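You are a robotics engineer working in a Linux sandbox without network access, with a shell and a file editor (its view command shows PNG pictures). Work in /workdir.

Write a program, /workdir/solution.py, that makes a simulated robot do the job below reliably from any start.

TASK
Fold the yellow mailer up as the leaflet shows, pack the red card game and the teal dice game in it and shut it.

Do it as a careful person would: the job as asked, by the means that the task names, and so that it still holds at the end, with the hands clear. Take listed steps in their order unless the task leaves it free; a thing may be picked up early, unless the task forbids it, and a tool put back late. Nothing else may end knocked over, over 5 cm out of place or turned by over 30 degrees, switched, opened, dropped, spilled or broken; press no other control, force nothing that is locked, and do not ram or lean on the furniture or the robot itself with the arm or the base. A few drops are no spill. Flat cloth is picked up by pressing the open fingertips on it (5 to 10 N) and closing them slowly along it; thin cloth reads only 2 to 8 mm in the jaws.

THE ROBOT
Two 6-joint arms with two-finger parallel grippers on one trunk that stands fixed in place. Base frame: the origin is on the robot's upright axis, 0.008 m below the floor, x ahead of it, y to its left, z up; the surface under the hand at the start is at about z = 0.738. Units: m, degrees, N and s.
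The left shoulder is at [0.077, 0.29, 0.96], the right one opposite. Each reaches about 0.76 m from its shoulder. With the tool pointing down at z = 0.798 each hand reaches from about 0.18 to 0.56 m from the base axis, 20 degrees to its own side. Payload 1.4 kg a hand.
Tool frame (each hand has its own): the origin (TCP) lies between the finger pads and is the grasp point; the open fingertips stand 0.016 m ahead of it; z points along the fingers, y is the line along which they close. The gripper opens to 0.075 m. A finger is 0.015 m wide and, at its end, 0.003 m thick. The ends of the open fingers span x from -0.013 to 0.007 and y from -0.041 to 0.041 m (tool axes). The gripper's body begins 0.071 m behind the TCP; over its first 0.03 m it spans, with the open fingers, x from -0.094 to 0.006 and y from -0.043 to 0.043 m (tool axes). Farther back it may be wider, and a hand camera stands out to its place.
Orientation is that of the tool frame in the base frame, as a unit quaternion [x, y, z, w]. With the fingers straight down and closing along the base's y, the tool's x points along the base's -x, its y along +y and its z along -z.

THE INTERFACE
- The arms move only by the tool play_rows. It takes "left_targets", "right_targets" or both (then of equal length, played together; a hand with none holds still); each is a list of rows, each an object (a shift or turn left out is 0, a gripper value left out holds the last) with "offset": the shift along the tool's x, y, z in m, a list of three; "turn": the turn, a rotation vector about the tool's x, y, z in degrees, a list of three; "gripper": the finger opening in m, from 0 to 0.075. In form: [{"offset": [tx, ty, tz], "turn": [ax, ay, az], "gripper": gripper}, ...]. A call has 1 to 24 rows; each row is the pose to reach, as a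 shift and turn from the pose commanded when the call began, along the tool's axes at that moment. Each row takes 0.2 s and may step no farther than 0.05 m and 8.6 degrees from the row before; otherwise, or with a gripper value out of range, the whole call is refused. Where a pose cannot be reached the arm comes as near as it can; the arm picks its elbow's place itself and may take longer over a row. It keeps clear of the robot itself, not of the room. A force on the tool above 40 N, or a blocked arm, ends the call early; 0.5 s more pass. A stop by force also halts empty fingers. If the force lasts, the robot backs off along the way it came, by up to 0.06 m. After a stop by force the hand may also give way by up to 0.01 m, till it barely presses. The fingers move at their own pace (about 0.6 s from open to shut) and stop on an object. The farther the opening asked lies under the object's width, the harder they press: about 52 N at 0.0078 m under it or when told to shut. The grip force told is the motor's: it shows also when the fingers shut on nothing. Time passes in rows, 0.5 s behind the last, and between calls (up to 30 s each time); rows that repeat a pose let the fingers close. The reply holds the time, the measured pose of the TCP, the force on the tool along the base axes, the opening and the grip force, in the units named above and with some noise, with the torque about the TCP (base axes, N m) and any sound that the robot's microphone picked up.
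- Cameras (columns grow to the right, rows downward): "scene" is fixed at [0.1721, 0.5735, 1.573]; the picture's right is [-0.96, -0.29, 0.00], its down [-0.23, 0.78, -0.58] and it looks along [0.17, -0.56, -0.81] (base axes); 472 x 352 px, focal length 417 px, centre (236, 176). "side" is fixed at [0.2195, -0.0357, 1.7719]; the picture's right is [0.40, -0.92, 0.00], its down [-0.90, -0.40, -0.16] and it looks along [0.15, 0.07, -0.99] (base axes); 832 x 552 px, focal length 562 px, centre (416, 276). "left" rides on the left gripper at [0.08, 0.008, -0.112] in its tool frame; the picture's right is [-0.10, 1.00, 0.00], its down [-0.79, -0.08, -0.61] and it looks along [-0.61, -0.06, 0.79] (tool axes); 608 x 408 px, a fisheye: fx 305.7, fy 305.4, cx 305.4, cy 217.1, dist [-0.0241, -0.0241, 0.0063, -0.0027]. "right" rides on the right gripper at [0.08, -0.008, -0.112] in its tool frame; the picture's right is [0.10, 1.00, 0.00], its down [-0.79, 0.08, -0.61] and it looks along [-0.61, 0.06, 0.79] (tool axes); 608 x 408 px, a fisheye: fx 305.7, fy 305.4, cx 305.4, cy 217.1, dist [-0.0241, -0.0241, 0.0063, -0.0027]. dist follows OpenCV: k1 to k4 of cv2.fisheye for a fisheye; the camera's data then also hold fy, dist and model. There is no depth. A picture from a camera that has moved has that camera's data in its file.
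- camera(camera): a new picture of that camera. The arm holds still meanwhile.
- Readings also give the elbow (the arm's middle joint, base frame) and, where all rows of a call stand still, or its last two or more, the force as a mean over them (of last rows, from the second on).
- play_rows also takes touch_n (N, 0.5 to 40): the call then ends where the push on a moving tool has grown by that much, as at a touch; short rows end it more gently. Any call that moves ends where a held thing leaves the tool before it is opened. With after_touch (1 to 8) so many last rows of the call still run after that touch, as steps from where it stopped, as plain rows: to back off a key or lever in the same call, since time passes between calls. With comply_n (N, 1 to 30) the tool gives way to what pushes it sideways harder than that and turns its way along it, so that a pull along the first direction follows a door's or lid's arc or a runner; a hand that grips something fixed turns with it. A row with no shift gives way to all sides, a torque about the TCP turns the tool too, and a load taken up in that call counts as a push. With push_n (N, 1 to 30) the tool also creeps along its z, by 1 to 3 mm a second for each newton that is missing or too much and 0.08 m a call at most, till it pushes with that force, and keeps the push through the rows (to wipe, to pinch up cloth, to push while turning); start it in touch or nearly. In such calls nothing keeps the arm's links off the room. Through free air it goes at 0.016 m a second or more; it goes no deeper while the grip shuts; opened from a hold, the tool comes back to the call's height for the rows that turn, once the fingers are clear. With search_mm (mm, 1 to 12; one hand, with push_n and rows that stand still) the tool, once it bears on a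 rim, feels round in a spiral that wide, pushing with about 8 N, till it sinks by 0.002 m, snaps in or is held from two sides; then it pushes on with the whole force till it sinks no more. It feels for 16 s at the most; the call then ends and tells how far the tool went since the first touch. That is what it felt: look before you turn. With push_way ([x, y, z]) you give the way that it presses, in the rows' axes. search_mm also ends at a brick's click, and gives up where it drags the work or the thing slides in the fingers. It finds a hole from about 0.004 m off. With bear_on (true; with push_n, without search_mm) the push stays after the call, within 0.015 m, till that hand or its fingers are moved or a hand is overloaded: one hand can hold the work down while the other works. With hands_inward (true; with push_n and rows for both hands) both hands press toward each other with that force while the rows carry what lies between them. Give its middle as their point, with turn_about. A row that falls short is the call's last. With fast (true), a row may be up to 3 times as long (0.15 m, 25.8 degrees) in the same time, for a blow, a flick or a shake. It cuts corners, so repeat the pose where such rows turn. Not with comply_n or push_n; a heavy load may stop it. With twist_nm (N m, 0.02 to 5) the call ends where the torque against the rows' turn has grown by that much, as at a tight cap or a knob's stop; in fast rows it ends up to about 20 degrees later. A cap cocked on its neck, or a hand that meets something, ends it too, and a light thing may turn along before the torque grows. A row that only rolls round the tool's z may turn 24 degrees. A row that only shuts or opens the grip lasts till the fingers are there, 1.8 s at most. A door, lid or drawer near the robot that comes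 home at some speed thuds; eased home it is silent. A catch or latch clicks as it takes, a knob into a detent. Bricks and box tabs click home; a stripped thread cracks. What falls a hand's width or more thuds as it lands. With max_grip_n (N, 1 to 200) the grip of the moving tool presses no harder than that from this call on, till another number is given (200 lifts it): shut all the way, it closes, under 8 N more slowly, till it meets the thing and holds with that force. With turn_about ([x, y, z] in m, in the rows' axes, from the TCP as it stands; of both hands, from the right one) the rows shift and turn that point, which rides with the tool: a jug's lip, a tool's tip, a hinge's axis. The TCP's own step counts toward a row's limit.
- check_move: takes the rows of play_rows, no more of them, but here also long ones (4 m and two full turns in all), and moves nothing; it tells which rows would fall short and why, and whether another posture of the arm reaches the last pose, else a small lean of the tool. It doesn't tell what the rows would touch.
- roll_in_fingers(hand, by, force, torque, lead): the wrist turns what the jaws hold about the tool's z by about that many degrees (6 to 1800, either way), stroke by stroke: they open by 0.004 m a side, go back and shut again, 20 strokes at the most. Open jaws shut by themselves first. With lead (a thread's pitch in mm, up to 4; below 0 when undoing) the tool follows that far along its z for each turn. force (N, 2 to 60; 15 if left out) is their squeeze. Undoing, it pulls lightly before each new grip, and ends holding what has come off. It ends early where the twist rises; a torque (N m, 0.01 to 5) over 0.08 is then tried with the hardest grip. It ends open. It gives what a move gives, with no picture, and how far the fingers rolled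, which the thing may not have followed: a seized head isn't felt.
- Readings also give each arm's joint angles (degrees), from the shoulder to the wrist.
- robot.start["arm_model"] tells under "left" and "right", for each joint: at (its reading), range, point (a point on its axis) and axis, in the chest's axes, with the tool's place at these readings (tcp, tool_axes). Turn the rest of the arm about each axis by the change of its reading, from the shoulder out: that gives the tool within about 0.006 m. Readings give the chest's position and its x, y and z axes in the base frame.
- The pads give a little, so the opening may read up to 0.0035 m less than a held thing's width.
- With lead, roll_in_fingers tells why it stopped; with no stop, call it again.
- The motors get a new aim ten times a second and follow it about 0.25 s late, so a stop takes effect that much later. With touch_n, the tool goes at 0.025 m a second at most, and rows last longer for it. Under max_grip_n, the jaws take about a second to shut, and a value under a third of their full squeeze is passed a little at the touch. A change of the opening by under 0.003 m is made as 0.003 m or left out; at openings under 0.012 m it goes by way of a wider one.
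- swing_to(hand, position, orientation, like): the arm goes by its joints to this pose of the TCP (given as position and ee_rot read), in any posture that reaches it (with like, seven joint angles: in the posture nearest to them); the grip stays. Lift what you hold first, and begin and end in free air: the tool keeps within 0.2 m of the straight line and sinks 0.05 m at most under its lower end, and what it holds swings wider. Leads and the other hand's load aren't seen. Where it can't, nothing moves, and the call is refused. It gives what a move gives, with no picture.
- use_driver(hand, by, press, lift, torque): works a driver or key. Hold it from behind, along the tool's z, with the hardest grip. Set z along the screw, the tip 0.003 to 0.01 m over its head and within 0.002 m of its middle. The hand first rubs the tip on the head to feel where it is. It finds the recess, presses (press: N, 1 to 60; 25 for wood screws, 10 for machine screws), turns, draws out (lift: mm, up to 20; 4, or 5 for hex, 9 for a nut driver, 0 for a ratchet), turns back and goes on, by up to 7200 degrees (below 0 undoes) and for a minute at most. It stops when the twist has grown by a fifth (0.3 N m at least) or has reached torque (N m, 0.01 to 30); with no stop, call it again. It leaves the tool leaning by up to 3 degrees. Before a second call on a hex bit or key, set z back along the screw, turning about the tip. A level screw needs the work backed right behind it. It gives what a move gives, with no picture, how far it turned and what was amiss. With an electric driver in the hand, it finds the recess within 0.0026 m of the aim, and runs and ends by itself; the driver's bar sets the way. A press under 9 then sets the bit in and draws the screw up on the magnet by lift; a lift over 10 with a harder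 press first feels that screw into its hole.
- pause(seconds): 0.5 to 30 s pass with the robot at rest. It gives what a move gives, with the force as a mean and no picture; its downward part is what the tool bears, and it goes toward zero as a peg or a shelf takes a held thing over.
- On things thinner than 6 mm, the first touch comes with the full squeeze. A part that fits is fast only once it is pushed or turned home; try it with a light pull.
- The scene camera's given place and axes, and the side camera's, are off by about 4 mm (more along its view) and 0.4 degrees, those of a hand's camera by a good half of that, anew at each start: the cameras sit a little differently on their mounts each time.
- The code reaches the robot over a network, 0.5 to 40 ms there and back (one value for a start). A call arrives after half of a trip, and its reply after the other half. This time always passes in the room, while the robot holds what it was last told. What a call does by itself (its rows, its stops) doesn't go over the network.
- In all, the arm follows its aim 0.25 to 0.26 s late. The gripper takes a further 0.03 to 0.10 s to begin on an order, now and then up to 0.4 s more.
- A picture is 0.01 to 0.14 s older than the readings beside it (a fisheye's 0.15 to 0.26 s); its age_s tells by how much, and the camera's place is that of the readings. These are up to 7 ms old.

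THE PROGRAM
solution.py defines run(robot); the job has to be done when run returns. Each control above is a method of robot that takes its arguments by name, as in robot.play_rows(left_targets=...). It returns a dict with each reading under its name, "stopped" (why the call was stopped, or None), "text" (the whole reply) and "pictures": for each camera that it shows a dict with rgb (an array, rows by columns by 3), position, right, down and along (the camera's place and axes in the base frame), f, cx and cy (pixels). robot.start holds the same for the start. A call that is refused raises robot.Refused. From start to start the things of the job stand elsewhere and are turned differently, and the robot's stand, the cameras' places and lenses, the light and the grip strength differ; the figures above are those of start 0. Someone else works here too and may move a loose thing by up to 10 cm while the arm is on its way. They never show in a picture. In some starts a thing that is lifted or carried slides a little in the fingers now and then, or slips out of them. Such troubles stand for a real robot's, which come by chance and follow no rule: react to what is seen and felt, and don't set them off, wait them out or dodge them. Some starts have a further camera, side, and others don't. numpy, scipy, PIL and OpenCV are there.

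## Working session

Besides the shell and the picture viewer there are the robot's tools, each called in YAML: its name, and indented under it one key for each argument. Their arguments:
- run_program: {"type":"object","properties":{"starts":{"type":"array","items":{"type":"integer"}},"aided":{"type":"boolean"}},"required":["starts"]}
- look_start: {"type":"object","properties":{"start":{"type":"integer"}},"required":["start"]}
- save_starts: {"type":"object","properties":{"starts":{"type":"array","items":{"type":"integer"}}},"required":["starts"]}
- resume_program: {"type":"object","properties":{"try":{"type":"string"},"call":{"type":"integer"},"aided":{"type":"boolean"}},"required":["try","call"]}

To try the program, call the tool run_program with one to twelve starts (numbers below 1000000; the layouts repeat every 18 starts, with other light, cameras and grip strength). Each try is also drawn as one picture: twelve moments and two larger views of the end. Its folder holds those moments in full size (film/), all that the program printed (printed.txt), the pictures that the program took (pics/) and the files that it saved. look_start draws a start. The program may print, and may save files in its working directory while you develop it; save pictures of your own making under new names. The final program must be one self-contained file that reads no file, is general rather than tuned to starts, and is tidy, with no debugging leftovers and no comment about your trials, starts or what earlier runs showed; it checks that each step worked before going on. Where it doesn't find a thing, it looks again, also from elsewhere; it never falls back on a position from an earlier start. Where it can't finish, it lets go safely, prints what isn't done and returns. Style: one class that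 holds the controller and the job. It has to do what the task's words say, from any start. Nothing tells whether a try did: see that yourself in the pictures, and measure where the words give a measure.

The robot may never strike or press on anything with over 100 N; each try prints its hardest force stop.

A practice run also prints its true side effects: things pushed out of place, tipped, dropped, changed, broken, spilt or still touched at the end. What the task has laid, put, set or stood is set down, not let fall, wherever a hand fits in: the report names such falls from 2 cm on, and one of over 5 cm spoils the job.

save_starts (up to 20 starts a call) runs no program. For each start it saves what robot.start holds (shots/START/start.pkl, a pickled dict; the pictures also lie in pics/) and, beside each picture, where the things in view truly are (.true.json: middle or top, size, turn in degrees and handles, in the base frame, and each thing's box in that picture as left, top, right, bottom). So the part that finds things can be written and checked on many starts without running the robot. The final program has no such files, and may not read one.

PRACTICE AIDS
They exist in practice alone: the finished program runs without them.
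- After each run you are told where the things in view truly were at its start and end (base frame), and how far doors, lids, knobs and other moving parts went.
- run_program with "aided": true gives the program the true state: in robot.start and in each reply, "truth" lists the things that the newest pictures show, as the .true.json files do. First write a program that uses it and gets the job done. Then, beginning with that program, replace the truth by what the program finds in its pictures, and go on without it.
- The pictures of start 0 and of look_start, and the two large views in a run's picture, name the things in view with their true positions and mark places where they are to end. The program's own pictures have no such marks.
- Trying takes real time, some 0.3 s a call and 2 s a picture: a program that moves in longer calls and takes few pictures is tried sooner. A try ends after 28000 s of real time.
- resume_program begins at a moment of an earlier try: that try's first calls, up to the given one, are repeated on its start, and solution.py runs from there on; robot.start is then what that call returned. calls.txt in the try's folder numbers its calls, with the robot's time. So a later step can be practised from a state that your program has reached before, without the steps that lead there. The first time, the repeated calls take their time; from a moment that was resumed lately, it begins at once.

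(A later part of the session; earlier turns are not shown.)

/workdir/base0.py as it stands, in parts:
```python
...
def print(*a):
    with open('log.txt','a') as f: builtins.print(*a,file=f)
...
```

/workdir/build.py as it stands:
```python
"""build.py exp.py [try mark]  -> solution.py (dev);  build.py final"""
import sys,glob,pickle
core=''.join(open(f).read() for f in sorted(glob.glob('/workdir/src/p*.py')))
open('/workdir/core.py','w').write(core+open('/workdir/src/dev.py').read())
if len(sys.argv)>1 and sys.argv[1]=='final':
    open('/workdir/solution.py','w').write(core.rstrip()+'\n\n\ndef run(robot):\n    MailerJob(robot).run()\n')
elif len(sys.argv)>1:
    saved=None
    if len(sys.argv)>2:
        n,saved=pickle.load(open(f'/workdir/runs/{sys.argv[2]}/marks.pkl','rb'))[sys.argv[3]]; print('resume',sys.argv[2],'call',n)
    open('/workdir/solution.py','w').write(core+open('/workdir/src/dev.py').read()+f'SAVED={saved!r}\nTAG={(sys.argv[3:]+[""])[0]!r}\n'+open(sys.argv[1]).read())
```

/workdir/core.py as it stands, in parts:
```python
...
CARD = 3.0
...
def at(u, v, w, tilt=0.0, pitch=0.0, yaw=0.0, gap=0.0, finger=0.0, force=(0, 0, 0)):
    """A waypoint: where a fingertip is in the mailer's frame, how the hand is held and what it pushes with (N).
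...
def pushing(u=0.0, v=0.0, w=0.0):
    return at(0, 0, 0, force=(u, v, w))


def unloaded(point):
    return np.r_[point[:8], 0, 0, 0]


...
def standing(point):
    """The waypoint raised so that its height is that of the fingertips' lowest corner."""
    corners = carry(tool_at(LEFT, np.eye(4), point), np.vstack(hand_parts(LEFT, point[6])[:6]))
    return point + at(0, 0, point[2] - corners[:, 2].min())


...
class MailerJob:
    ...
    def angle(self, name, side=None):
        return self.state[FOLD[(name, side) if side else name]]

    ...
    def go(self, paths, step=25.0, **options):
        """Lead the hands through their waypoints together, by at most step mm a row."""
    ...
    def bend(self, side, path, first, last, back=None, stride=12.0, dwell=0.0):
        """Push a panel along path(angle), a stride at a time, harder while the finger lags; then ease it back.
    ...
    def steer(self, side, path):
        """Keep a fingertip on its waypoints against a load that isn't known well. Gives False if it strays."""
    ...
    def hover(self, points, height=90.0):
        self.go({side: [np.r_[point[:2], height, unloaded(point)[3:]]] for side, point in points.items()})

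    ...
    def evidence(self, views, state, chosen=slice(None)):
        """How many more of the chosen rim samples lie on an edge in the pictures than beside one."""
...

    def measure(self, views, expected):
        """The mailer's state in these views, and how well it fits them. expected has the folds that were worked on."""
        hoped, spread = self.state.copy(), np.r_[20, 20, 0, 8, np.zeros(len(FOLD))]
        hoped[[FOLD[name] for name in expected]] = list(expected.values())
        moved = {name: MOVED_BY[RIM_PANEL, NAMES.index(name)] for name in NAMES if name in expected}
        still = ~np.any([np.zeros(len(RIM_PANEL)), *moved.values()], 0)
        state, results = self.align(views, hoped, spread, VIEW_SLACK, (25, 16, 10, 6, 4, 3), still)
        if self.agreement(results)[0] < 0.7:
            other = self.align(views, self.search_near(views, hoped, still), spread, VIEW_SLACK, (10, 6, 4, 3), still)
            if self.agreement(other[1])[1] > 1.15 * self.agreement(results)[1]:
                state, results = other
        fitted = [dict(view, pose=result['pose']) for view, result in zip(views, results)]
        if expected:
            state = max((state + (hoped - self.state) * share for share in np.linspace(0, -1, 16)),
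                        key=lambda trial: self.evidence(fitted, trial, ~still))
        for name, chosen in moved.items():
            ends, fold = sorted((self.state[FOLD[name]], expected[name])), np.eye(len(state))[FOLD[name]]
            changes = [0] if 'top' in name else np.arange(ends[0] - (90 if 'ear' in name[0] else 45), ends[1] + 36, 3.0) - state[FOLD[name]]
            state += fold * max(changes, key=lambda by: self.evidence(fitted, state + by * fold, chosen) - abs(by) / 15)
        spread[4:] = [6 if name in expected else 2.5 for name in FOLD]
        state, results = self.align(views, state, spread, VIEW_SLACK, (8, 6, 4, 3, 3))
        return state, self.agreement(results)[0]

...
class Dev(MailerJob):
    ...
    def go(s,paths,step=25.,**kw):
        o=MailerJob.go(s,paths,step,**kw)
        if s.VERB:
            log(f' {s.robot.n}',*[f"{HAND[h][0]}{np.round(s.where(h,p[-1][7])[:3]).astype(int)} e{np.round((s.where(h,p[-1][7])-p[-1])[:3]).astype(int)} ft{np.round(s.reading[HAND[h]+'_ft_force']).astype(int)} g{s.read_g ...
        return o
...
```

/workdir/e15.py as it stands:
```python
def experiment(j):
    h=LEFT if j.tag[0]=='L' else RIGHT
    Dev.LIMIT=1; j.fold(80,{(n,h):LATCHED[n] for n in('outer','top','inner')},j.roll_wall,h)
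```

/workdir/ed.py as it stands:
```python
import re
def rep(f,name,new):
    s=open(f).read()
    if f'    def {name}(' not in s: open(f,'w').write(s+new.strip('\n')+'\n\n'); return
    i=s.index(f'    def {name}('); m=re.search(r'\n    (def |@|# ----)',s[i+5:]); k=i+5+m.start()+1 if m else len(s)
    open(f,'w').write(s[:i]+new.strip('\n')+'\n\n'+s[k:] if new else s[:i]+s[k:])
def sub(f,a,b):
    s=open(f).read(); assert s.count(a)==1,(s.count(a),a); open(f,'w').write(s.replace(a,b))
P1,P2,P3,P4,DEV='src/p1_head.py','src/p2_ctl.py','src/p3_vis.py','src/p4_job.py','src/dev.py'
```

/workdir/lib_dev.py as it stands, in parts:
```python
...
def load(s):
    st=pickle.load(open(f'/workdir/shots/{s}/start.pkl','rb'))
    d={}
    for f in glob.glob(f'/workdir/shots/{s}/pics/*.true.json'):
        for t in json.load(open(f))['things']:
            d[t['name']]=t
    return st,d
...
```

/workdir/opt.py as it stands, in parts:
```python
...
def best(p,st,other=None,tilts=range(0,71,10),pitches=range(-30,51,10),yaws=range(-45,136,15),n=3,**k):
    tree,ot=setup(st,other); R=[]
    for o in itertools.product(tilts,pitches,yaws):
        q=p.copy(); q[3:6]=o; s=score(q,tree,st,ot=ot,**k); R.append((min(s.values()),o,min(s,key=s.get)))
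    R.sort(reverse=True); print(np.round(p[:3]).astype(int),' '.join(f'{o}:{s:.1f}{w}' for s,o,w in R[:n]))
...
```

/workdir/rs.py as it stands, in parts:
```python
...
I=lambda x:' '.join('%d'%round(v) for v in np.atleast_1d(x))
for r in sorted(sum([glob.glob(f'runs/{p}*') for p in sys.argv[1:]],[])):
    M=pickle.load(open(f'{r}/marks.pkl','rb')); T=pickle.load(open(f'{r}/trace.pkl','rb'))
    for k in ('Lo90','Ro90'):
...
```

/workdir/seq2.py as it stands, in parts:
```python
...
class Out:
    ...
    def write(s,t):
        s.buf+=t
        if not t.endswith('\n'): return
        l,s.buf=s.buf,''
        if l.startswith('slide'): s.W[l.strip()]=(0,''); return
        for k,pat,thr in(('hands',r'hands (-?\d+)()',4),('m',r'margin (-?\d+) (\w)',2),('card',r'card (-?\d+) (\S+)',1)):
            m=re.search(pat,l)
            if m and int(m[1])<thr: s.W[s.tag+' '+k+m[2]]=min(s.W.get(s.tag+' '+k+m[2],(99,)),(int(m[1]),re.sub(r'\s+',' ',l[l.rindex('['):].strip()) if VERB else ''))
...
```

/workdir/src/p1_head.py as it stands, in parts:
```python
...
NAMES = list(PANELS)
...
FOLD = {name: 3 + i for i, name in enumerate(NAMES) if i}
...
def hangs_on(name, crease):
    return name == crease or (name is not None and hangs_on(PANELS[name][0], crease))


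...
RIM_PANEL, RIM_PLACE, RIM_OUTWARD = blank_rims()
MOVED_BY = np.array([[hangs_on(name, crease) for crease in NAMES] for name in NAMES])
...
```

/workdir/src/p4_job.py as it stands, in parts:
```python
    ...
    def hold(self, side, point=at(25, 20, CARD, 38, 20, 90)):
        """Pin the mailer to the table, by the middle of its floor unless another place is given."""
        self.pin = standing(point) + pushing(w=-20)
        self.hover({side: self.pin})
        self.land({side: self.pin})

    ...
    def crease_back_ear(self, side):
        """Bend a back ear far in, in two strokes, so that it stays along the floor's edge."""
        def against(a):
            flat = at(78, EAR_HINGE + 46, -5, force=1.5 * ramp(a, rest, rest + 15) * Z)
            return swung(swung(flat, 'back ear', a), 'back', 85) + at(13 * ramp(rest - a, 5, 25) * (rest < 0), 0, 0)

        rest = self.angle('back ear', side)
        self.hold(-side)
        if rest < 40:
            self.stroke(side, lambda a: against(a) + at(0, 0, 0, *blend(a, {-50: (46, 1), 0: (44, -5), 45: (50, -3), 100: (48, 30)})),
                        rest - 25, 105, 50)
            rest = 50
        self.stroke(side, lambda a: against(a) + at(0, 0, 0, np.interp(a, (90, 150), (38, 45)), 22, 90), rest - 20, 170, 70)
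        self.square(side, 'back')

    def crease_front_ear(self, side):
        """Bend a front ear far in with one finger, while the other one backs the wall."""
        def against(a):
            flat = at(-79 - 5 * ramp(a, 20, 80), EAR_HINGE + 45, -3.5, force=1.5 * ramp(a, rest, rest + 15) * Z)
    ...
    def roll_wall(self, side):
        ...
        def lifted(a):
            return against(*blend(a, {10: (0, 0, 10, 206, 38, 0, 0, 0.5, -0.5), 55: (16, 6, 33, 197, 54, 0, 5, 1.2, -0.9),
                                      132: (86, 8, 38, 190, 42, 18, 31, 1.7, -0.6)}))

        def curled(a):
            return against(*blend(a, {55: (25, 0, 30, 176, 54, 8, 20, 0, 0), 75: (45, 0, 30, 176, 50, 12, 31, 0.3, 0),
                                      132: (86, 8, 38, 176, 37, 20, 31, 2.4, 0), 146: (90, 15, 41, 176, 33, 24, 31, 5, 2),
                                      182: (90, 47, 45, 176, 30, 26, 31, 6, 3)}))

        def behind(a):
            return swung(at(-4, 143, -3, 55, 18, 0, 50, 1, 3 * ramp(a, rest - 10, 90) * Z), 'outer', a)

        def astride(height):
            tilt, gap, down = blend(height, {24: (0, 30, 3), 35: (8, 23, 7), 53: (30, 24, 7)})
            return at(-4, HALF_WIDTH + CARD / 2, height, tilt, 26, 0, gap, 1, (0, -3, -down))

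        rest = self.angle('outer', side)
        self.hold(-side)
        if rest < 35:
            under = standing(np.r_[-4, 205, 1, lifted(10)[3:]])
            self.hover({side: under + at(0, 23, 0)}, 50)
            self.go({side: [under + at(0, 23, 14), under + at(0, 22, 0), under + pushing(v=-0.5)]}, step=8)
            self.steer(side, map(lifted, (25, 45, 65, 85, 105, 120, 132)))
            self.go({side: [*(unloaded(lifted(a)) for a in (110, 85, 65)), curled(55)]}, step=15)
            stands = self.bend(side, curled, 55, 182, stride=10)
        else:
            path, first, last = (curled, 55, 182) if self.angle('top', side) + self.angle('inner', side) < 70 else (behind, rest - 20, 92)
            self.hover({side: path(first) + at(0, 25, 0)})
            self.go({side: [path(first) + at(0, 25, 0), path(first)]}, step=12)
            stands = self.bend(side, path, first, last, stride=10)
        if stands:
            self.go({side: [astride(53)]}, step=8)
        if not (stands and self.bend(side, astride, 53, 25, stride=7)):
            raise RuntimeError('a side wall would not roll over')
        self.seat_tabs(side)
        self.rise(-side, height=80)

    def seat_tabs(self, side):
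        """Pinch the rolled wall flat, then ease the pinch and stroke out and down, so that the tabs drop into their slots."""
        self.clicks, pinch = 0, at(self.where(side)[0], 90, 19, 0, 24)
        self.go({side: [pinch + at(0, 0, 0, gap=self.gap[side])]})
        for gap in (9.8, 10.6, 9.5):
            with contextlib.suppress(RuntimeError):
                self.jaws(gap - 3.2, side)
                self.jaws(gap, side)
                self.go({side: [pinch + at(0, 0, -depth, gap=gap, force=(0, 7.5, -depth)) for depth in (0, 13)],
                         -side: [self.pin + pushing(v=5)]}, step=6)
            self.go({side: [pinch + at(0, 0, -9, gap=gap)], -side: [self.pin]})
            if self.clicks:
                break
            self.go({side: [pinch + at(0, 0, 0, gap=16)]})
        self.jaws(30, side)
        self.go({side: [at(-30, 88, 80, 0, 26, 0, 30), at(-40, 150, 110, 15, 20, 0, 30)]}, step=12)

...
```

```bash
cd /workdir && cat runs/083_start33/log.txt | cut -c1-200; python tr.py 083_start33 335 366 -1 1
```

```text
357 heard click, click
365 Lo=90 
END t 561.0 calls 365 back=88 lid=-28 Rt=-1 Ri=17 Rfe=-27 Rbe=-39 Rw=10 M[392 -72 731] -7 red[454 216 741] -172 teal[364 -436 742] 93
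Lo90 [386.7 -80.6 730.7  -7.6]
335 l -7 100 77 39 18 0 e -3 -1 -5 F 0 -2 -1 g30 M=392 -73 731 -7 0
336 l -8 91 76 37 19 -1 e -4 0 -7 F 0 -2 -2 g30 Lt=3 Lo=90
337 l -8 86 75 32 23 -1 e -4 5 -5 F 0 -4 -3 g30 Lt=17 Li=38 Lbe=90
338 l -8 82 72 30 23 -1 e -4 6 -4 F 0 -4 -4 g30 Lt=39
339 l -10 67 64 30 25 1 e -6 -5 -5 F 0 -3 -6 g31 Lt=65 Li=41
340 l -10 72 61 30 25 0 e -6 -3 -4 F 0 -3 -7 g22 Lt=76 Li=48
341 l -10 71 47 22 24 0 e -6 -3 -7 F 0 -3 -7 g23 Lt=99 Rfe=-27
342 l -9 69 33 6 25 0 e -5 -3 -2 F 0 -3 -5 g23 Li=60
343 l -8 64 25 1 25 0 e -4 -3 0 F 0 -3 -3 g28 Lt=95
344 l -6 69 23 1 25 1 e 2 -6 4 F 0 0 0 g30 Lt=98
345 l -6 85 23 0 24 0 e 2 -1 4 F 0 0 0 g9 Li=109 Lt=71
346 l -6 84 23 1 24 0 e 2 -1 4 F 0 0 0 g10
347 l -8 81 9 2 23 0 e 0 -4 3 F 0 8 -13 g10
348 l -8 81 9 1 24 0 e 0 -4 -1 F 0 0 0 g10
349 l -10 81 15 0 23 0 e -2 -1 -4 F 0 0 0 g16
350 l -10 82 15 1 23 0 e -2 -3 -4 F 0 0 0 g9
351 l -10 81 15 1 23 0 e -2 -3 -4 F 0 0 0 g11
352 l -12 81 9 2 23 0 e -4 -3 3 F 0 8 -13 g12
353 l -10 80 9 1 23 0 e -2 -4 -1 F 0 0 0 g11
354 l -11 79 13 1 23 0 e -3 -3 -6 F 0 0 0 g16
355 l -11 83 14 1 23 0 e -3 -3 -5 F 0 0 0 g9 Li=107 Lt=73
356 l -11 82 14 1 23 0 e -3 -3 -5 F 0 0 0 g10 Li=105 Lt=75
357 l -12 82 9 1 23 0 e -4 -3 3 F 0 8 -13 g10 Li=100 Lt=80
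358 l -12 82 9 1 23 0 e -3 -3 -1 F 0 0 0 g10
359 l -11 73 10 1 23 0 e -3 -2 0 F 0 0 0 g30
360 l -40 134 113 15 20 0 e 0 -2 -1 F 0 0 0 g30
362 l -123 125 218 27 19 58 e 1 -1 0 F 0 0 0 g75 Rw=10 tuck=0 Ri=17
```

```bash
cd /workdir && cat > rs2.py <<'E'
from core import *
import glob,sys
I=lambda x:' '.join('%d'%round(v) for v in np.atleast_1d(x))
for r in sorted(sum([glob.glob(f'runs/{p}*') for p in sys.argv[1:]],[])):
    M=pickle.load(open(f'{r}/marks.pkl','rb')); T=pickle.load(open(f'{r}/trace.pkl','rb'))
    for k in M:
        if k[1:4]!='o90': continue
        h=1 if k[0]=='L' else -1
        rows=[t for t in T if t['tag']==k and t['h']==h and 5<t['gap']<14 and t['truth'].get(('outer',h),90)>80 and t['force'][2]>-14]
        print(r[5:].replace('start',''),k[0],'|'.join('%s%.1f %d'%('s'*int(t['force'][1]>5),t['gap'],round(t['truth'].get(('top',h),0))) for t in rows[:12]))
E
python rs2.py 077 081 083
```

```text
077_18 R 9.9 69|9.9 69|s9.4 81|9.4 81
077_18 L s10.0 81|s10.0 81|9.5 81
077_29 R 9.2 72|10.2 76|s10.9 81|10.2 81
077_29 L 8.9 72|8.9 72|10.2 72|s10.6 80|10.2 80
077_30 L s9.6 82|s9.6 82|9.6 82
077_30 R 8.4 70|8.4 70|10.0 69|s10.0 77|s10.0 77|9.6 77|9.2 78|10.4 78|s10.8 81|10.4 81
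077_31 L 9.1 73|10.1 76|s10.8 81|10.1 81
077_31 R 8.6 72|9.8 73|s10.1 78|9.6 78|9.1 78|10.3 77|s11.0 80|10.6 79|8.9 79|9.8 79|s10.3 80|9.8 79
077_33 L 8.7 69|9.0 69|s9.6 71|9.3 70|8.7 68|10.9 67|s11.5 69|10.9 68|8.4 67|9.6 67|s9.9 68|9.6 68
077_33 L 
077_33 L 
077_33 L 
077_34 L 8.6 70|10.1 69|s9.7 79|9.4 79|8.6 79|10.8 78|s11.2 80|10.8 79|8.6 80|9.7 79|s10.1 80|s10.1 80
077_34 R 8.6 70|10.1 69|s10.1 78|s10.1 78|9.7 78|8.6 79|10.8 78|s11.5 81|10.8 81
077_35 L 8.8 74|10.0 79|s10.4 82|9.6 82
077_35 R 8.4 74|8.4 74|9.6 77|s10.0 81|9.6 81
081_2 L 8.8 71|8.8 71|10.1 69|s10.2 72|9.7 73|9.7 73|8.7 73|10.6 73|s11.3 78|10.6 77|8.7 78|9.8 77
081_2 R 8.7 72|8.7 72|9.8 75|s10.1 81|9.7 81
081_33 L 8.7 69|9.3 68|s9.6 71|9.3 70|9.0 67|10.5 66|s10.9 68|10.2 67|8.7 66|9.0 65|s9.9 66|9.6 66
081_33 L 8.4 64|12.4 64|s9.6 68|9.3 68|9.0 64|13.9 64|s11.2 66|10.5 65|8.4 65|9.6 64|s9.9 65|9.6 65
081_33 L 8.4 64|9.6 64|s9.9 66|9.6 66|8.7 64|9.3 64|s11.2 66|10.9 65|8.4 64|9.6 64|s9.9 66|9.6 66
081_33 L 
081_37 R 8.6 73|9.9 74|s9.9 80|9.6 79|9.2 79|10.2 79|s10.9 80|10.6 79|8.9 80|9.9 79|s10.2 81|9.6 80
081_37 L 8.9 75|9.9 80|s10.2 82|9.6 82
081_39 L s9.2 82|s9.2 82|9.2 82
081_39 R 
081_39 R 
081_40 R 10.1 69|10.1 69|s10.4 75|9.7 77|9.7 77|8.6 78|10.8 78|s11.5 80|10.8 80
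081_40 L 8.6 70|10.1 69|s10.4 69|10.4 69|8.6 70|10.8 69|s11.2 73|10.4 73|8.6 74|9.7 74|s10.1 80|9.4 80
081_5 L 8.6 69|10.1 69|s10.5 69|10.1 69|9.0 72|10.9 74|s11.7 81|10.9 81
081_5 R 8.6 73|8.6 73|9.7 75|s10.1 81|9.7 81
081_6 L 8.7 70|8.7 70|10.3 69|s9.9 76|s9.9 76|9.5 76|8.7 77|10.6 77|s11.4 81|10.6 81
081_6 R 8.7 70|9.9 69|s9.9 77|s9.9 77|9.5 77|8.7 78|10.6 78|s11.4 80|10.6 80
083_33 L 8.7 71|9.9 69|s10.5 69|10.2 69|9.0 70|11.2 69|s11.8 69|10.9 69|8.7 73|9.6 75|s9.9 80|9.6 80
```

```bash
cd /workdir && cat > /tmp/a.py <<'E'
from ed import *
sub(P4,"astride, 53, 25, stride=7)","astride, 53, 25, stride=7, dwell=4)")
sub(P4,"for gap in (9.8, 10.6, 9.5):","for gap in (9.5, 10.6, 9.3, 10.6, 9.8, 11):")
s=open(P3).read()
a=s.index("        if expected:\n            state = max((state + (hoped"); b=s.index("        spread[4:] = [6 if name")
s=s[:a]+'''        if expected:
            def weigh(trial):
                return self.evidence(fitted, trial, ~still)

            flat = state.copy()
            flat[FOLD[next(iter(expected))] == 3 + np.arange(-3, len(NAMES))] = 0
            partway = max((state + (hoped - self.state) * share for share in np.linspace(0, -1, 16)), key=weigh)
            state = max((self.scan_folds(fitted, trial, expected) for trial in (partway, flat)), key=weigh)
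'''+s[b:]
s=s.replace("            flat[FOLD[next(iter(expected))] == 3 + np.arange(-3, len(NAMES))] = 0\n","            flat[[FOLD[name] for name in expected if hangs_on(name, next(iter(expected)))]] = 0\n")
s=s.replace('''        moved = {name: MOVED_BY[RIM_PANEL, NAMES.index(name)] for name in NAMES if name in expected}
        still = ~np.any([np.zeros(len(RIM_PANEL)), *moved.values()], 0)
''','''        still = ~MOVED_BY[RIM_PANEL][:, [NAMES.index(name) for name in expected]].any(1)
''')
s=s.replace("    def measure(self",'''    def scan_folds(self, views, state, expected):
        """Swing each fold that was worked on, from the floor outward, to where the pictures bear it out best."""
        for name in sorted(expected, key=NAMES.index):
            if 'top' not in name:
                low, high = sorted((self.state[FOLD[name]], expected[name]))
                fold, chosen = np.eye(len(state))[FOLD[name]], MOVED_BY[RIM_PANEL, NAMES.index(name)]
                changes = np.arange(low - (90 if 'ear' in name[0] else 45), high + 36, 3.0) - state[FOLD[name]]
                state = state + fold * max(changes, key=lambda by: self.evidence(views, state + by * fold, chosen) - abs(by) / 15)
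        return state

    def measure(self''')
open(P3,'w').write(s)
E
PYTHONPATH=. python /tmp/a.py; sed -n 102,104p src/p1_head.py; python build.py; cat t13.py; time python t13.py 081 082
```

```text
def hangs_on(name, crease):
    return name == crease or (name is not None and hangs_on(PANELS[name][0], crease))

"""regression of measure on saved looks: t13.py runs..."""
import os; os.environ['OMP_NUM_THREADS']=os.environ['OPENBLAS_NUM_THREADS']='1'
from ov import *
import glob, multiprocessing as mp
def work(run):
    out=[]
    for g in looks(run):
        exp=g[0]['expected']
        if not exp or not g[0]['truth']: continue
        A={}
        for s in g: A.update(true_angles(s))
        V=[view_of(s) for s in g]; j=job_for(g[0]); st,ag=j.measure(V,exp)[:2]
        _,res=j.align(V,st,np.zeros(20),VIEW_SLACK,(6,4,3)); F=[dict(v,pose=r['pose']) for v,r in zip(V,res)]
        for i,k in enumerate(exp):
            out.append((run[:3]+'_'+run[9:],g[-1]['n'],short(next(iter(exp))).lstrip('LR')+str(next(iter(exp.values()))),short(k),st[FOLD[k]],A.get(k,np.nan),j.evidence(F,st,RIM_PANEL==NAMES.index(k)),len(V)))
    return out
if __name__=='__main__':
    R_=sorted(os.path.basename(d) for g in sys.argv[1:] for d in glob.glob(f'runs/{g}_*'))
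    O=sum(mp.Pool(2).map(work,R_,1),[]); pickle.dump(O,open('t13.pkl','wb'))
    import collections; D=collections.defaultdict(list)
    for o in O: D[o[2],o[3].lstrip('LR')].append(o)
    for k,v in D.items():
        ok=[o for o in v if not abs(o[4]-o[5])>8]; e=np.array([o[4]-o[5] for o in ok]+[np.nan]); ev=sorted(round(o[6]) for o in ok)
        print(*k,len(v),'err %.0f..%.0f'%(np.nanmin(e),np.nanmax(e)) if np.isfinite(e).any() else '','ev',ev[:3],ev[-1:],*['%s:%d %.0f/%.0f ev%.0f;'%(o[0],o[1],o[4],o[5],o[6]) for o in v if o not in ok][:7])
w17 w 10 err -2..-0 ev [19, 19, 20] [28]
back33 back 8 err -2..0 ev [23, 23, 23] [71]
back33 lid 8 err 0..2 ev [0, 1, 2] [17]
back33 w 8 err -2..1 ev [17, 21, 27] [68]
front17 front 8 err -1..-1 ev [32, 32, 32] [57]
front88 front 7 err -1..0 ev [44, 51, 51] [57]
front88 fe 14 err -1..-0 ev [5, 6, 8] [28] 081_33:174 -2/-28 ev3; 081_39:156 -1/-21 ev3; 081_40:142 -2/-13 ev-0; 081_6:198 -2/-33 ev3;
back86 back 7 err -1..-0 ev [49, 50, 50] [56]
back86 lid 7 err 0..1 ev [18, 20, 20] [22]
back86 be 14 err -2..-1 ev [9, 13, 14] [17]
back86 w 7 err -0..2 ev [17, 21, 25] [27]
i18 i 15 err -2..6 ev [10, 10, 11] [28]
be87 be 13 err -0..1 ev [21, 21, 21] [28]
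be87 back 13 err -1..-0 ev [45, 45, 46] [53]
be87 lid 13 err 0..1 ev [20, 20, 21] [24]
fe87 fe 13 err -3..2 ev [18, 18, 19] [23]
fe87 front 13 err -0..-0 ev [44, 47, 49] [64]
o90 o 17 err -3..1 ev [12, 19, 19] [34]
o90 t 17 err -8..7 ev [2, 13, 15] [35] 081_33:361 49/39 ev36; 081_33:402 55/39 ev38; 081_33:443 56/39 ev37; 081_39:446 37/1 ev21;
o90 i 17 err 6..6 ev [31, 34] [34] 081_2:348 45/102 ev32; 081_2:466 54/98 ev31; 081_33:361 59/68 ev76; 081_33:402 53/69 ev78; 081_33:443 53/69 ev78; 081_37:378 46/99 ev25; 081_37:470 57/98 ev33;
w88 w 12 err -3..3 ev [7, 11, 14] [40]
w88 lid 12 err 1..2 ev [8, 9, 9] [18]
w88 tuck 12 err -4..3 ev [2, 3, 4] [9]
tuck62 tuck 6 err -0..1 ev [10, 10, 10] [13]
tuck62 lid 6 err -0..1 ev [13, 13, 14] [16]
lid90 lid 6 err -5..2 ev [57, 61, 68] [80]
lid90 tuck 6 err -4..-4 ev [0, 0, 19] [22]
real	0m40.618s
user	1m15.125s
sys	0m0.528s
```

```bash
cd /workdir; python build.py e15.py 081_start33 "Lo90'"
```

```text
resume 081_start33 call 361
```

resume_program:
  try: "081_start33"
  call: 361
  aided: true

```text
start 33: the program ran to its end; ended at 641 s after 57 calls; force stops 0; side effects: none; picture: runs/084_start33/film.png
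truly, at the start (base frame, m): yellow mailer middle [0.302, -0.163, 0.731], turned -89.0 degrees; red card game middle [0.454, 0.216, 0.741], turned -172.0 degrees; yellow mailer inside top [0.306, -0.163, 0.733], turned -89.0 degrees; teal dice game middle [0.364, -0.436, 0.742], turned 93.0 degrees; yellow mailer right outer wall middle [0.303, -0.286, 0.731], turned to 0.0 degrees (shut 90.0, open 0.0); yellow mailer right wall top middle [0.303, -0.319, 0.731], turned to 0.0 degrees (shut 90.0, open 0.0); yellow mailer right inner wall middle [0.304, -0.351, 0.731], turned to 0.0 degrees (shut 90.0, open 0.0); yellow mailer right back ear middle [0.395, -0.281, 0.731], turned to 0.0 degrees (shut 90.0, open 0.0); yellow mailer right front ear middle [0.211, -0.283, 0.731], turned to 0.0 degrees (shut 90.0, open 0.0); yellow mailer back wall middle [0.396, -0.162, 0.731], turned to -0.0 degrees (shut 90.0, open 0.0); yellow mailer front wall middle [0.209, -0.164, 0.731], turned to 0.0 degrees (shut 90.0, open 0.0); yellow mailer right lid wing middle [0.49, -0.265, 0.731], turned to 0.0 degrees (shut 90.0, open 0.0); yellow mailer lid middle [0.487, -0.162, 0.731], turned to -0.0 degrees (shut 90.0, open 0.0); yellow mailer left outer wall middle [0.301, -0.04, 0.731], turned to 0.0 degrees (shut 90.0, open 0.0); yellow mailer left back ear middle [0.393, -0.044, 0.731], turned to 0.0 degrees (shut 90.0, open 0.0); yellow mailer left front ear middle [0.209, -0.046, 0.731], turned to -0.0 degrees (shut 90.0, open 0.0)
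truly, at the end (base frame, m): yellow mailer middle [0.393, -0.071, 0.731], turned -97.0 degrees; red card game middle [0.454, 0.216, 0.741], turned -172.0 degrees; yellow mailer inside top [0.397, -0.072, 0.733], turned -97.0 degrees; teal dice game middle [0.364, -0.436, 0.742], turned 93.0 degrees; yellow mailer right lid wing middle [0.481, -0.186, 0.845], turned to 10.4 degrees (shut 90.0, open 0.0); yellow mailer left inner wall middle [0.405, 0.031, 0.794], turned to 68.8 degrees (shut 90.0, open 0.0); yellow mailer right front ear middle [0.302, -0.176, 0.759], turned to -27.4 degrees (shut 90.0, open 0.0); yellow mailer left wall top middle [0.408, 0.058, 0.781], turned to 39.4 degrees (shut 90.0, open 0.0); yellow mailer left lid wing middle [0.509, 0.019, 0.843], turned to 0.0 degrees (shut 90.0, open 0.0); yellow mailer lid middle [0.496, -0.084, 0.842], turned to -29.0 degrees (shut 90.0, open 0.0); yellow mailer front wall middle [0.329, -0.063, 0.76], turned to 88.8 degrees (shut 90.0, open 0.0); yellow mailer right outer wall middle [0.378, -0.193, 0.731], turned to 0.3 degrees (shut 90.0, open 0.0); yellow mailer left outer wall middle [0.406, 0.04, 0.754], turned to 51.7 degrees (shut 90.0, open 0.0); yellow mailer left front ear middle [0.368, 0.024, 0.76], turned to 86.2 degrees (shut 90.0, open 0.0); yellow mailer right wall top middle [0.374, -0.226, 0.731], turned to -1.2 degrees (shut 90.0, open 0.0); yellow mailer right inner wall middle [0.37, -0.257, 0.739], turned to 17.2 degrees (shut 90.0, open 0.0)
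truly, parts that move: yellow mailer right outer wall turns from 90 (shut) to 0 (open) degrees: 0 at the start, 0 to 0.4 on the way, 0.3 at the end; yellow mailer right wall top turns from 90 (shut) to 0 (open) degrees: 0 at the start, -1.3 to 0 on the way, -1.2 at the end; yellow mailer right inner wall turns from 90 (shut) to 0 (open) degrees: 0 at the start, 0 to 17.2 on the way, 17.2 at the end; yellow mailer right back ear turns from 90 (shut) to 0 (open) degrees: 0 at the start, -38.9 to 0 on the way, -38.8 at the end; yellow mailer right front ear turns from 90 (shut) to 0 (open) degrees: 0 at the start, -27.4 to 0 on the way, -27.4 at the end; yellow mailer back wall turns from 90 (shut) to 0 (open) degrees: -0 at the start, -0 to 88.7 on the way, 85.2 at the end; yellow mailer front wall turns from 90 (shut) to 0 (open) degrees: 0 at the start, 0 to 91 on the way, 88.8 at the end; yellow mailer right lid wing turns from 90 (shut) to 0 (open) degrees: 0 at the start, 0 to 10.4 on the way, 10.4 at the end
```

```bash
cd /workdir && cat runs/084_start33/log.txt | cut -c1-200; python tr.py 084_start33 362 400 -1 1 | cut -c1-90
```

```text
418 Lo=52 Lt=55/39! Li=52/69! ag0.92x4 
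EXC SystemError('halt Lo90') ['experiment:1581', 'fold:1407', 'insist:1548', 'insist:1397', 'attempt:585', 'act:1543']
END t 640.7 calls 418 front=89 lid=-29 Lo=52 Lt=39 Li=69 Lfe=86 Rt=-1 Ri=17 Rfe=-27 Rw=10 M[393 -71 731] -7 red[454 216 741] -172 teal[364 -436 742] 93
Lo90 [387.1 -79.3 730.7  -7.7]
366 l -1 134 131 55 18 0 e 3 0 0 F 0 0 0 g50 M=392 -72 731 -7 0
367 l -1 109 66 55 18 0 e 3 0 1 F 0 0 0 g50 lid=-29
368 l -4 104 70 55 18 -1 e 0 0 -3 F 0 0 0 g50
369 l -5 96 78 56 17 0 e -1 -3 0 F 0 -1 1 g50
370 l -5 86 86 56 18 0 e -1 -3 0 F 0 -1 1 g50 Lo=61
371 l -4 74 91 56 17 0 e 0 -4 0 F 0 -2 0 g50 Lo=77 Lfe=88 Lbe=88
372 l -4 64 92 56 18 0 e 0 -3 0 F 0 -2 0 g50 Lo=89 Lbe=89
373 l -15 73 54 29 24 0 e -11 -1 -11 F 0 -3 -7 g24 Lt=50 Li=93 Lo=86
374 l -17 71 42 21 23 0 e -13 -2 -13 F 0 -3 -7 g24 Lt=56 Li=97 Lo=88
375 l -15 65 23 2 24 1 e -11 -3 -5 F 0 -3 -3 g27 Li=100 Lt=58
377 l -13 69 23 2 24 1 e 2 -8 4 F 0 0 0 g27 Li=103
378 l -13 84 22 0 24 0 e 2 -2 3 F 0 0 0 g8 Li=116 Lo=90 Lt=64
379 l -13 83 22 0 24 0 e 2 -2 3 F 0 0 0 g10
380 l -17 81 9 1 23 0 e -2 -4 3 F 0 8 -13 g10 Li=114 Lt=66
381 l -16 81 9 1 23 0 e -2 -4 -1 F 0 0 0 g10
382 l -14 76 17 2 24 1 e 1 -6 -2 F 0 0 0 g16 Li=111 Lt=62
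383 l -14 82 16 1 24 0 e 1 -4 -3 F 0 0 0 g9 Li=115 Lt=64
384 l -14 81 16 1 24 0 e 1 -4 -3 F 0 0 0 g10
385 l -16 82 9 1 23 0 e -2 -3 3 F 0 8 -13 g11
386 l -15 81 9 1 23 0 e -1 -4 -1 F 0 0 0 g10 Li=114
387 l -15 75 16 2 24 1 e 0 -7 -3 F 0 0 0 g16 Li=110 Lt=62
388 l -15 82 15 1 24 0 e 0 -4 -4 F 0 0 0 g9 Li=115 Lt=65
389 l -15 81 15 1 24 0 e 0 -4 -4 F 0 0 0 g10
390 l -17 82 9 2 23 1 e -2 -3 3 F 0 8 -13 g10
391 l -16 81 9 1 23 0 e -2 -4 -1 F 0 0 0 g10
392 l -16 75 17 1 23 0 e -2 -7 -2 F 0 0 0 g16 Li=110 Lt=62
393 l -16 82 17 1 24 0 e -2 -4 -2 F 0 0 0 g9 Li=115 Lt=65
394 l -16 80 17 0 24 0 e -1 -3 -2 F 0 0 0 g14 Li=112
395 l -19 82 9 1 23 0 e -5 -2 3 F 0 8 -13 g12 Lt=67
396 l -18 82 9 1 23 0 e -4 -3 -1 F 0 0 0 g11
397 l -17 77 15 1 23 1 e -2 -5 -4 F 0 0 0 g16 Lt=63
398 l -17 83 15 1 23 0 e -2 -3 -4 F 0 0 0 g8 Li=115 Lt=65
399 l -17 82 15 1 23 0 e -2 -3 -4 F 0 0 0 g10
400 l -19 82 9 1 23 0 e -4 -3 3 F 0 8 -13 g10 Li=114 Lt=66
```

```bash
cd /workdir && ls runs | grep -E "^07[89]|^080"; python - <<'E'
import pickle,glob
for r in glob.glob('runs/079*'):
    for t in pickle.load(open(r+'/trace.pkl','rb')):
        if t['h']==1 and t['force'][2]<-13.5: print(t['n'],t['force'].round(),round(t['gap'],1),[t['truth'].get((n,1)) for n in('outer','top','inner')])
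E
```

```text
078_start33
079_start33
080_start29
366 [  0.  -4. -24.] 36.9 [88.1, 69.4, 69.3]
```

```bash
cd /workdir && cat > /tmp/a.py <<'E'
from ed import *
s=open(P4).read()
a=s.index("        def behind(a):"); b=s.index("        def astride(height)"); s=s[:a]+s[b:]
a=s.index("        rest = self.angle('outer', side)\n        self.hold(-side)"); b=s.index("            raise RuntimeError('a side wall would")
s=s[:a]+'''        self.hold(-side)
        if self.angle('outer', side) > 20:
            self.unroll_wall(side)
        under = standing(np.r_[-4, 205, 1, lifted(10)[3:]])
        self.hover({side: under + at(0, 23, 0)}, 50)
        self.go({side: [under + at(0, 23, 14), under + at(0, 22, 0), under + pushing(v=-0.5)]}, step=8)
        self.steer(side, map(lifted, (25, 45, 65, 85, 105, 120, 132)))
        self.go({side: [*(unloaded(lifted(a)) for a in (110, 85, 65)), curled(55)]}, step=15)
        stands = self.bend(side, curled, 55, 182, stride=10) and self.steer(side, [astride(53)])
        if not (stands and self.bend(side, astride, 53, 25, stride=7, dwell=4)):
'''+s[b:]
s=s.replace("    def seat_tabs",'''    def unroll_wall(self, side):
        """Wipe a wall that has sprung back flat again: its curled inner half is too slack to fold the top with."""
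        wipe = [at(-4, 58, 67, 0, 22), at(-4, 100, 66, 0, 20), at(-4, 140, 44, 0, 14, force=1.5 * Y),
                at(-4, 182, 30, 8, 8, force=(0, 2, -2)), at(-4, 204, CARD, 20, 5, force=-5 * Z)]
        self.hover({side: wipe[0]}, 135)
        self.go({side: wipe[:1]}, step=12)
        self.steer(side, wipe)
        self.go({side: [at(-4, 228, 8, 30)]}, step=8)

    def seat_tabs''')
open(P4,'w').write(s)
E
PYTHONPATH=. python /tmp/a.py; python build.py e15.py 081_start33 "Lo90'"
```

```text
resume 081_start33 call 361
```

resume_program:
  try: "081_start33"
  call: 361
  aided: true

```text
start 33: the program ran to its end; ended at 622 s after 55 calls; force stops 0; side effects: none; picture: runs/085_start33/film.png
truly, at the start (base frame, m): yellow mailer middle [0.302, -0.163, 0.731], turned -89.0 degrees; red card game middle [0.454, 0.216, 0.741], turned -172.0 degrees; yellow mailer inside top [0.306, -0.163, 0.733], turned -89.0 degrees; teal dice game middle [0.364, -0.436, 0.742], turned 93.0 degrees; yellow mailer right outer wall middle [0.303, -0.286, 0.731], turned to 0.0 degrees (shut 90.0, open 0.0); yellow mailer right wall top middle [0.303, -0.319, 0.731], turned to 0.0 degrees (shut 90.0, open 0.0); yellow mailer right inner wall middle [0.304, -0.351, 0.731], turned to 0.0 degrees (shut 90.0, open 0.0); yellow mailer right back ear middle [0.395, -0.281, 0.731], turned to 0.0 degrees (shut 90.0, open 0.0); yellow mailer right front ear middle [0.211, -0.283, 0.731], turned to 0.0 degrees (shut 90.0, open 0.0); yellow mailer back wall middle [0.396, -0.162, 0.731], turned to -0.0 degrees (shut 90.0, open 0.0); yellow mailer front wall middle [0.209, -0.164, 0.731], turned to 0.0 degrees (shut 90.0, open 0.0); yellow mailer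 right lid wing middle [0.49, -0.265, 0.731], turned to 0.0 degrees (shut 90.0, open 0.0); yellow mailer lid middle [0.487, -0.162, 0.731], turned to -0.0 degrees (shut 90.0, open 0.0); yellow mailer left outer wall middle [0.301, -0.04, 0.731], turned to 0.0 degrees (shut 90.0, open 0.0); yellow mailer left back ear middle [0.393, -0.044, 0.731], turned to 0.0 degrees (shut 90.0, open 0.0); yellow mailer left front ear middle [0.209, -0.046, 0.731], turned to -0.0 degrees (shut 90.0, open 0.0)
truly, at the end (base frame, m): yellow mailer middle [0.393, -0.072, 0.731], turned -97.0 degrees; red card game middle [0.454, 0.216, 0.741], turned -172.0 degrees; yellow mailer inside top [0.397, -0.072, 0.733], turned -97.0 degrees; teal dice game middle [0.364, -0.436, 0.742], turned 93.0 degrees; yellow mailer left inner wall middle [0.407, 0.051, 0.811], turned to 34.8 degrees (shut 90.0, open 0.0); yellow mailer right lid wing middle [0.48, -0.186, 0.846], turned to 10.4 degrees (shut 90.0, open 0.0); yellow mailer right front ear middle [0.302, -0.177, 0.759], turned to -27.4 degrees (shut 90.0, open 0.0); yellow mailer left wall top middle [0.408, 0.059, 0.78], turned to 22.7 degrees (shut 90.0, open 0.0); yellow mailer left lid wing middle [0.508, 0.019, 0.843], turned to 0.0 degrees (shut 90.0, open 0.0); yellow mailer lid middle [0.495, -0.084, 0.842], turned to -28.9 degrees (shut 90.0, open 0.0); yellow mailer front wall middle [0.328, -0.064, 0.76], turned to 88.3 degrees (shut 90.0, open 0.0); yellow mailer right outer wall middle [0.378, -0.194, 0.731], turned to 0.3 degrees (shut 90.0, open 0.0); yellow mailer left outer wall middle [0.406, 0.04, 0.754], turned to 50.6 degrees (shut 90.0, open 0.0); yellow mailer left front ear middle [0.368, 0.024, 0.76], turned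 to 86.0 degrees (shut 90.0, open 0.0); yellow mailer right wall top middle [0.374, -0.226, 0.731], turned to -1.2 degrees (shut 90.0, open 0.0); yellow mailer right inner wall middle [0.37, -0.257, 0.739], turned to 17.1 degrees (shut 90.0, open 0.0)
truly, parts that move: yellow mailer right outer wall turns from 90 (shut) to 0 (open) degrees: 0 at the start, 0 to 0.4 on the way, 0.3 at the end; yellow mailer right wall top turns from 90 (shut) to 0 (open) degrees: 0 at the start, -1.2 to 0 on the way, -1.2 at the end; yellow mailer right inner wall turns from 90 (shut) to 0 (open) degrees: 0 at the start, 0 to 17.1 on the way, 17.1 at the end; yellow mailer right back ear turns from 90 (shut) to 0 (open) degrees: 0 at the start, -38.8 to 0 on the way, -38.8 at the end; yellow mailer right front ear turns from 90 (shut) to 0 (open) degrees: 0 at the start, -27.4 to 0 on the way, -27.4 at the end; yellow mailer back wall turns from 90 (shut) to 0 (open) degrees: -0 at the start, -0 to 85.7 on the way, 85.4 at the end; yellow mailer front wall turns from 90 (shut) to 0 (open) degrees: 0 at the start, 0 to 89.2 on the way, 88.3 at the end; yellow mailer right lid wing turns from 90 (shut) to 0 (open) degrees: 0 at the start, 0 to 10.4 on the way, 10.4 at the end
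```

```bash
cd /workdir && cat runs/085_start33/log.txt | cut -c1-100; python tr.py 085_start33 362 405 -1 1 | cut -d' ' -f1,3-5,18- | grep =
```

```text
  FAIL Lo90 400 a side wall would not roll over ['roll_wall']
416 Lo=51 Lt=2/23! Li=54/35! ag0.92x4 
EXC SystemError('halt Lo90') ['experiment:1580', 'fold:1406', 'insist:1547', 'insist:1396', 'attempt
END t 622.0 calls 416 front=88 lid=-29 Lo=51 Lt=23 Li=35 Lfe=86 Rt=-1 Ri=17 Rfe=-27 Rw=10 M[393 -72 
366 -3 59 135 M=392 -72 731 -7 0
367 -3 57 69 Lo=52
369 -5 98 62 Lt=38 Lo=30
370 -8 151 42 Li=51 Lt=28 Lo=7
371 -2 182 29 Li=27 Lt=14 Lo=0
372 -3 195 4 Li=0 Lt=0
373 -2 228 10 Li=20 Lt=14 Lo=13
378 -4 170 57 Li=26 Lt=17 Lo=20
379 -3 149 77 Li=33 Lt=21 Lo=33
380 -3 121 89 Li=45 Lt=29 Lo=41
381 -4 100 92 Li=49 Lt=32 Lo=51
382 -3 83 93 Li=56 Lt=39 Lo=58
383 -2 166 42 Li=34 Lt=22 Lo=24
386 -3 149 61 Lo=32
387 -3 141 67 Lo=38
388 -3 132 73 Li=39 Lt=26 Lo=42
389 -5 121 77 Li=44 Lt=29 Lo=48
390 -4 110 79 Li=47 Lt=31 Lo=54
391 -5 100 79 Lt=33 Li=50 Lo=60
392 -4 91 79 Lo=67
393 -5 71 82 Lt=28 Li=43 Lo=85 Lfe=89 Lbe=89
394 -5 65 82 Li=41 Lo=90 Lbe=90
395 -5 65 82 Lfe=91
403 -33 98 136 Li=35 Lt=23 Lfe=86 Lo=51 Lbe=86
```

```bash
cd /workdir && python tr.py 085_start33 391 401 -1 1
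```

```text
Lo90 [387.1 -79.3 730.7  -7.7]
391 l -5 100 79 39 18 0 e -1 -1 -3 F 0 -2 -1 g30 M=392 -72 731 -7 0
392 l -4 91 79 37 20 0 e 0 0 -4 F 0 -2 -2 g30 Lo=67
393 l -5 71 82 35 23 1 e -1 -10 2 F 0 -4 -3 g30 Lt=28 Li=43 Lo=85 Lfe=89 Lbe=89
394 l -5 65 82 33 25 1 e -1 -7 13 F 0 -3 -5 g30 Li=41 Lo=90 Lbe=90
395 l -5 65 82 33 25 1 e -1 -7 13 F 0 -3 -6 g30 Lfe=91
396 l -5 65 82 33 25 1 e -1 -7 13 F 0 -3 -7 g30
397 l -5 65 82 33 25 1 e -1 -7 13 F 0 -3 -8 g30
398 l -4 64 82 33 25 1 e 0 -8 14 F 0 -4 -9 g30
399 l -4 64 83 33 25 1 e 0 -8 14 F 0 -4 -10 g30
400 l -4 64 83 33 25 1 e 0 -8 14 F 0 -5 -11 g30
401 l -4 67 82 33 25 1 e 0 3 -1 F 0 0 0 g30
```

```bash
cd /workdir && cat > /tmp/a.py <<'E'
from ed import *
sub(P4,"132: (86, 8, 38, 176, 37, 20, 31, 2.4, 0), 146: (90, 15, 41, 176, 33, 24, 31, 5, 2)","132: (86, 8, 38, 176, 37, 20, 48, 2.4, 0), 146: (90, 15, 41, 176, 33, 24, 48, 5, 2)")
sub(P4,"176, 30, 26, 31, 6, 3)","176, 30, 26, 48, 6, 3)")
E
PYTHONPATH=. python /tmp/a.py; python build.py e15.py 081_start33 "Lo90'"
```

```text
resume 081_start33 call 361
```

resume_program:
  try: "081_start33"
  call: 361
  aided: true

```text
start 33: the program ran to its end; ended at 689 s after 87 calls; force stops 0; side effects: none; picture: runs/086_start33/film.png
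truly, at the start (base frame, m): yellow mailer middle [0.302, -0.163, 0.731], turned -89.0 degrees; red card game middle [0.454, 0.216, 0.741], turned -172.0 degrees; yellow mailer inside top [0.306, -0.163, 0.733], turned -89.0 degrees; teal dice game middle [0.364, -0.436, 0.742], turned 93.0 degrees; yellow mailer right outer wall middle [0.303, -0.286, 0.731], turned to 0.0 degrees (shut 90.0, open 0.0); yellow mailer right wall top middle [0.303, -0.319, 0.731], turned to 0.0 degrees (shut 90.0, open 0.0); yellow mailer right inner wall middle [0.304, -0.351, 0.731], turned to 0.0 degrees (shut 90.0, open 0.0); yellow mailer right back ear middle [0.395, -0.281, 0.731], turned to 0.0 degrees (shut 90.0, open 0.0); yellow mailer right front ear middle [0.211, -0.283, 0.731], turned to 0.0 degrees (shut 90.0, open 0.0); yellow mailer back wall middle [0.396, -0.162, 0.731], turned to -0.0 degrees (shut 90.0, open 0.0); yellow mailer front wall middle [0.209, -0.164, 0.731], turned to 0.0 degrees (shut 90.0, open 0.0); yellow mailer right lid wing middle [0.49, -0.265, 0.731], turned to 0.0 degrees (shut 90.0, open 0.0); yellow mailer lid middle [0.487, -0.162, 0.731], turned to -0.0 degrees (shut 90.0, open 0.0); yellow mailer left outer wall middle [0.301, -0.04, 0.731], turned to 0.0 degrees (shut 90.0, open 0.0); yellow mailer left back ear middle [0.393, -0.044, 0.731], turned to 0.0 degrees (shut 90.0, open 0.0); yellow mailer left front ear middle [0.209, -0.046, 0.731], turned to -0.0 degrees (shut 90.0, open 0.0)
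truly, at the end (base frame, m): yellow mailer middle [0.393, -0.074, 0.731], turned -97.0 degrees; red card game middle [0.454, 0.216, 0.741], turned -172.0 degrees; yellow mailer inside top [0.397, -0.074, 0.733], turned -97.0 degrees; teal dice game middle [0.364, -0.436, 0.742], turned 93.0 degrees; yellow mailer right lid wing middle [0.477, -0.188, 0.846], turned to 10.4 degrees (shut 90.0, open 0.0); yellow mailer left inner wall middle [0.405, 0.031, 0.798], turned to 71.1 degrees (shut 90.0, open 0.0); yellow mailer right front ear middle [0.302, -0.179, 0.759], turned to -27.4 degrees (shut 90.0, open 0.0); yellow mailer left wall top middle [0.408, 0.056, 0.781], turned to 29.7 degrees (shut 90.0, open 0.0); yellow mailer left lid wing middle [0.505, 0.017, 0.844], turned to 0.0 degrees (shut 90.0, open 0.0); yellow mailer lid middle [0.492, -0.086, 0.843], turned to -29.3 degrees (shut 90.0, open 0.0); yellow mailer front wall middle [0.329, -0.066, 0.76], turned to 88.8 degrees (shut 90.0, open 0.0); yellow mailer right outer wall middle [0.378, -0.196, 0.731], turned to 0.2 degrees (shut 90.0, open 0.0); yellow mailer tuck flap middle [0.539, -0.091, 0.918], turned to 0.1 degrees (shut 90.0, open 0.0); yellow mailer left outer wall middle [0.406, 0.037, 0.754], turned to 51.9 degrees (shut 90.0, open 0.0); yellow mailer right wall top middle [0.374, -0.228, 0.731], turned to -1.2 degrees (shut 90.0, open 0.0); yellow mailer left front ear middle [0.368, 0.022, 0.76], turned to 86.2 degrees (shut 90.0, open 0.0)
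truly, parts that move: yellow mailer right outer wall turns from 90 (shut) to 0 (open) degrees: 0 at the start, 0 to 0.4 on the way, 0.2 at the end; yellow mailer right wall top turns from 90 (shut) to 0 (open) degrees: 0 at the start, -1.2 to 0 on the way, -1.2 at the end; yellow mailer right inner wall turns from 90 (shut) to 0 (open) degrees: 0 at the start, 0 to 17.2 on the way, 17.2 at the end; yellow mailer right back ear turns from 90 (shut) to 0 (open) degrees: 0 at the start, -38.8 to 0 on the way, -38.8 at the end; yellow mailer right front ear turns from 90 (shut) to 0 (open) degrees: 0 at the start, -27.4 to 0 on the way, -27.4 at the end; yellow mailer back wall turns from 90 (shut) to 0 (open) degrees: -0 at the start, -0 to 87.2 on the way, 87.1 at the end; yellow mailer front wall turns from 90 (shut) to 0 (open) degrees: 0 at the start, 0 to 89.2 on the way, 88.8 at the end; yellow mailer right lid wing turns from 90 (shut) to 0 (open) degrees: 0 at the start, 0 to 10.4 on the way, 10.4 at the end
```

```bash
cd /workdir && cat runs/086_start33/log.txt | cut -c1-100; python tr.py 086_start33 392 420 -1 1 | cut -d' ' -f1,3-5,17- | grep =
```

```text
STOP 395 l left the
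STOP 405 l left the
STOP 428 l left the
448 Lo=52 Lt=48/30! Li=54/71! ag0.93x4 
EXC SystemError('halt Lo90') ['experiment:1580', 'fold:1406', 'insist:1547', 'insist:1396', 'attempt
END t 689.2 calls 448 front=89 lid=-29 Lo=52 Lt=30 Li=71 Lfe=86 Rt=-1 Rfe=-27 Rw=10 M[393 -74 731] -
392 -5 87 78 g48 M=392 -72 731 -7 0
393 -12 69 70 g48 Li=68 Lt=43 lid=-29
394 -12 77 62 g26 Lt=0 Li=121 Lo=80 Lfe=91 Lbe=89
398 -15 71 44 g22 Lt=43 Li=110 Lo=88 M=390 -73 731 -7 0
399 -15 65 26 g25 Li=112 Lt=46
401 -12 69 23 g25 Li=116
402 -12 83 23 g8 Li=122 Lo=90 Lt=58
404 -17 80 9 g10 Li=120 Lt=60
408 -16 79 9 g10 M=392 -74 731 -7 0
409 -15 75 16 g16 Li=118 Lt=55
410 -16 80 17 g9 Li=121 Lt=58
411 -16 78 17 g11 Lt=56
412 -19 79 9 g12 Li=120 Lt=60
414 -17 74 17 g16 Li=118 Lt=55
415 -17 80 17 g8 Li=121 Lt=58
417 -19 79 9 g10 Li=119 Lt=60
419 -19 77 11 g16 Lt=58
420 -19 80 13 g9 Lt=59
```

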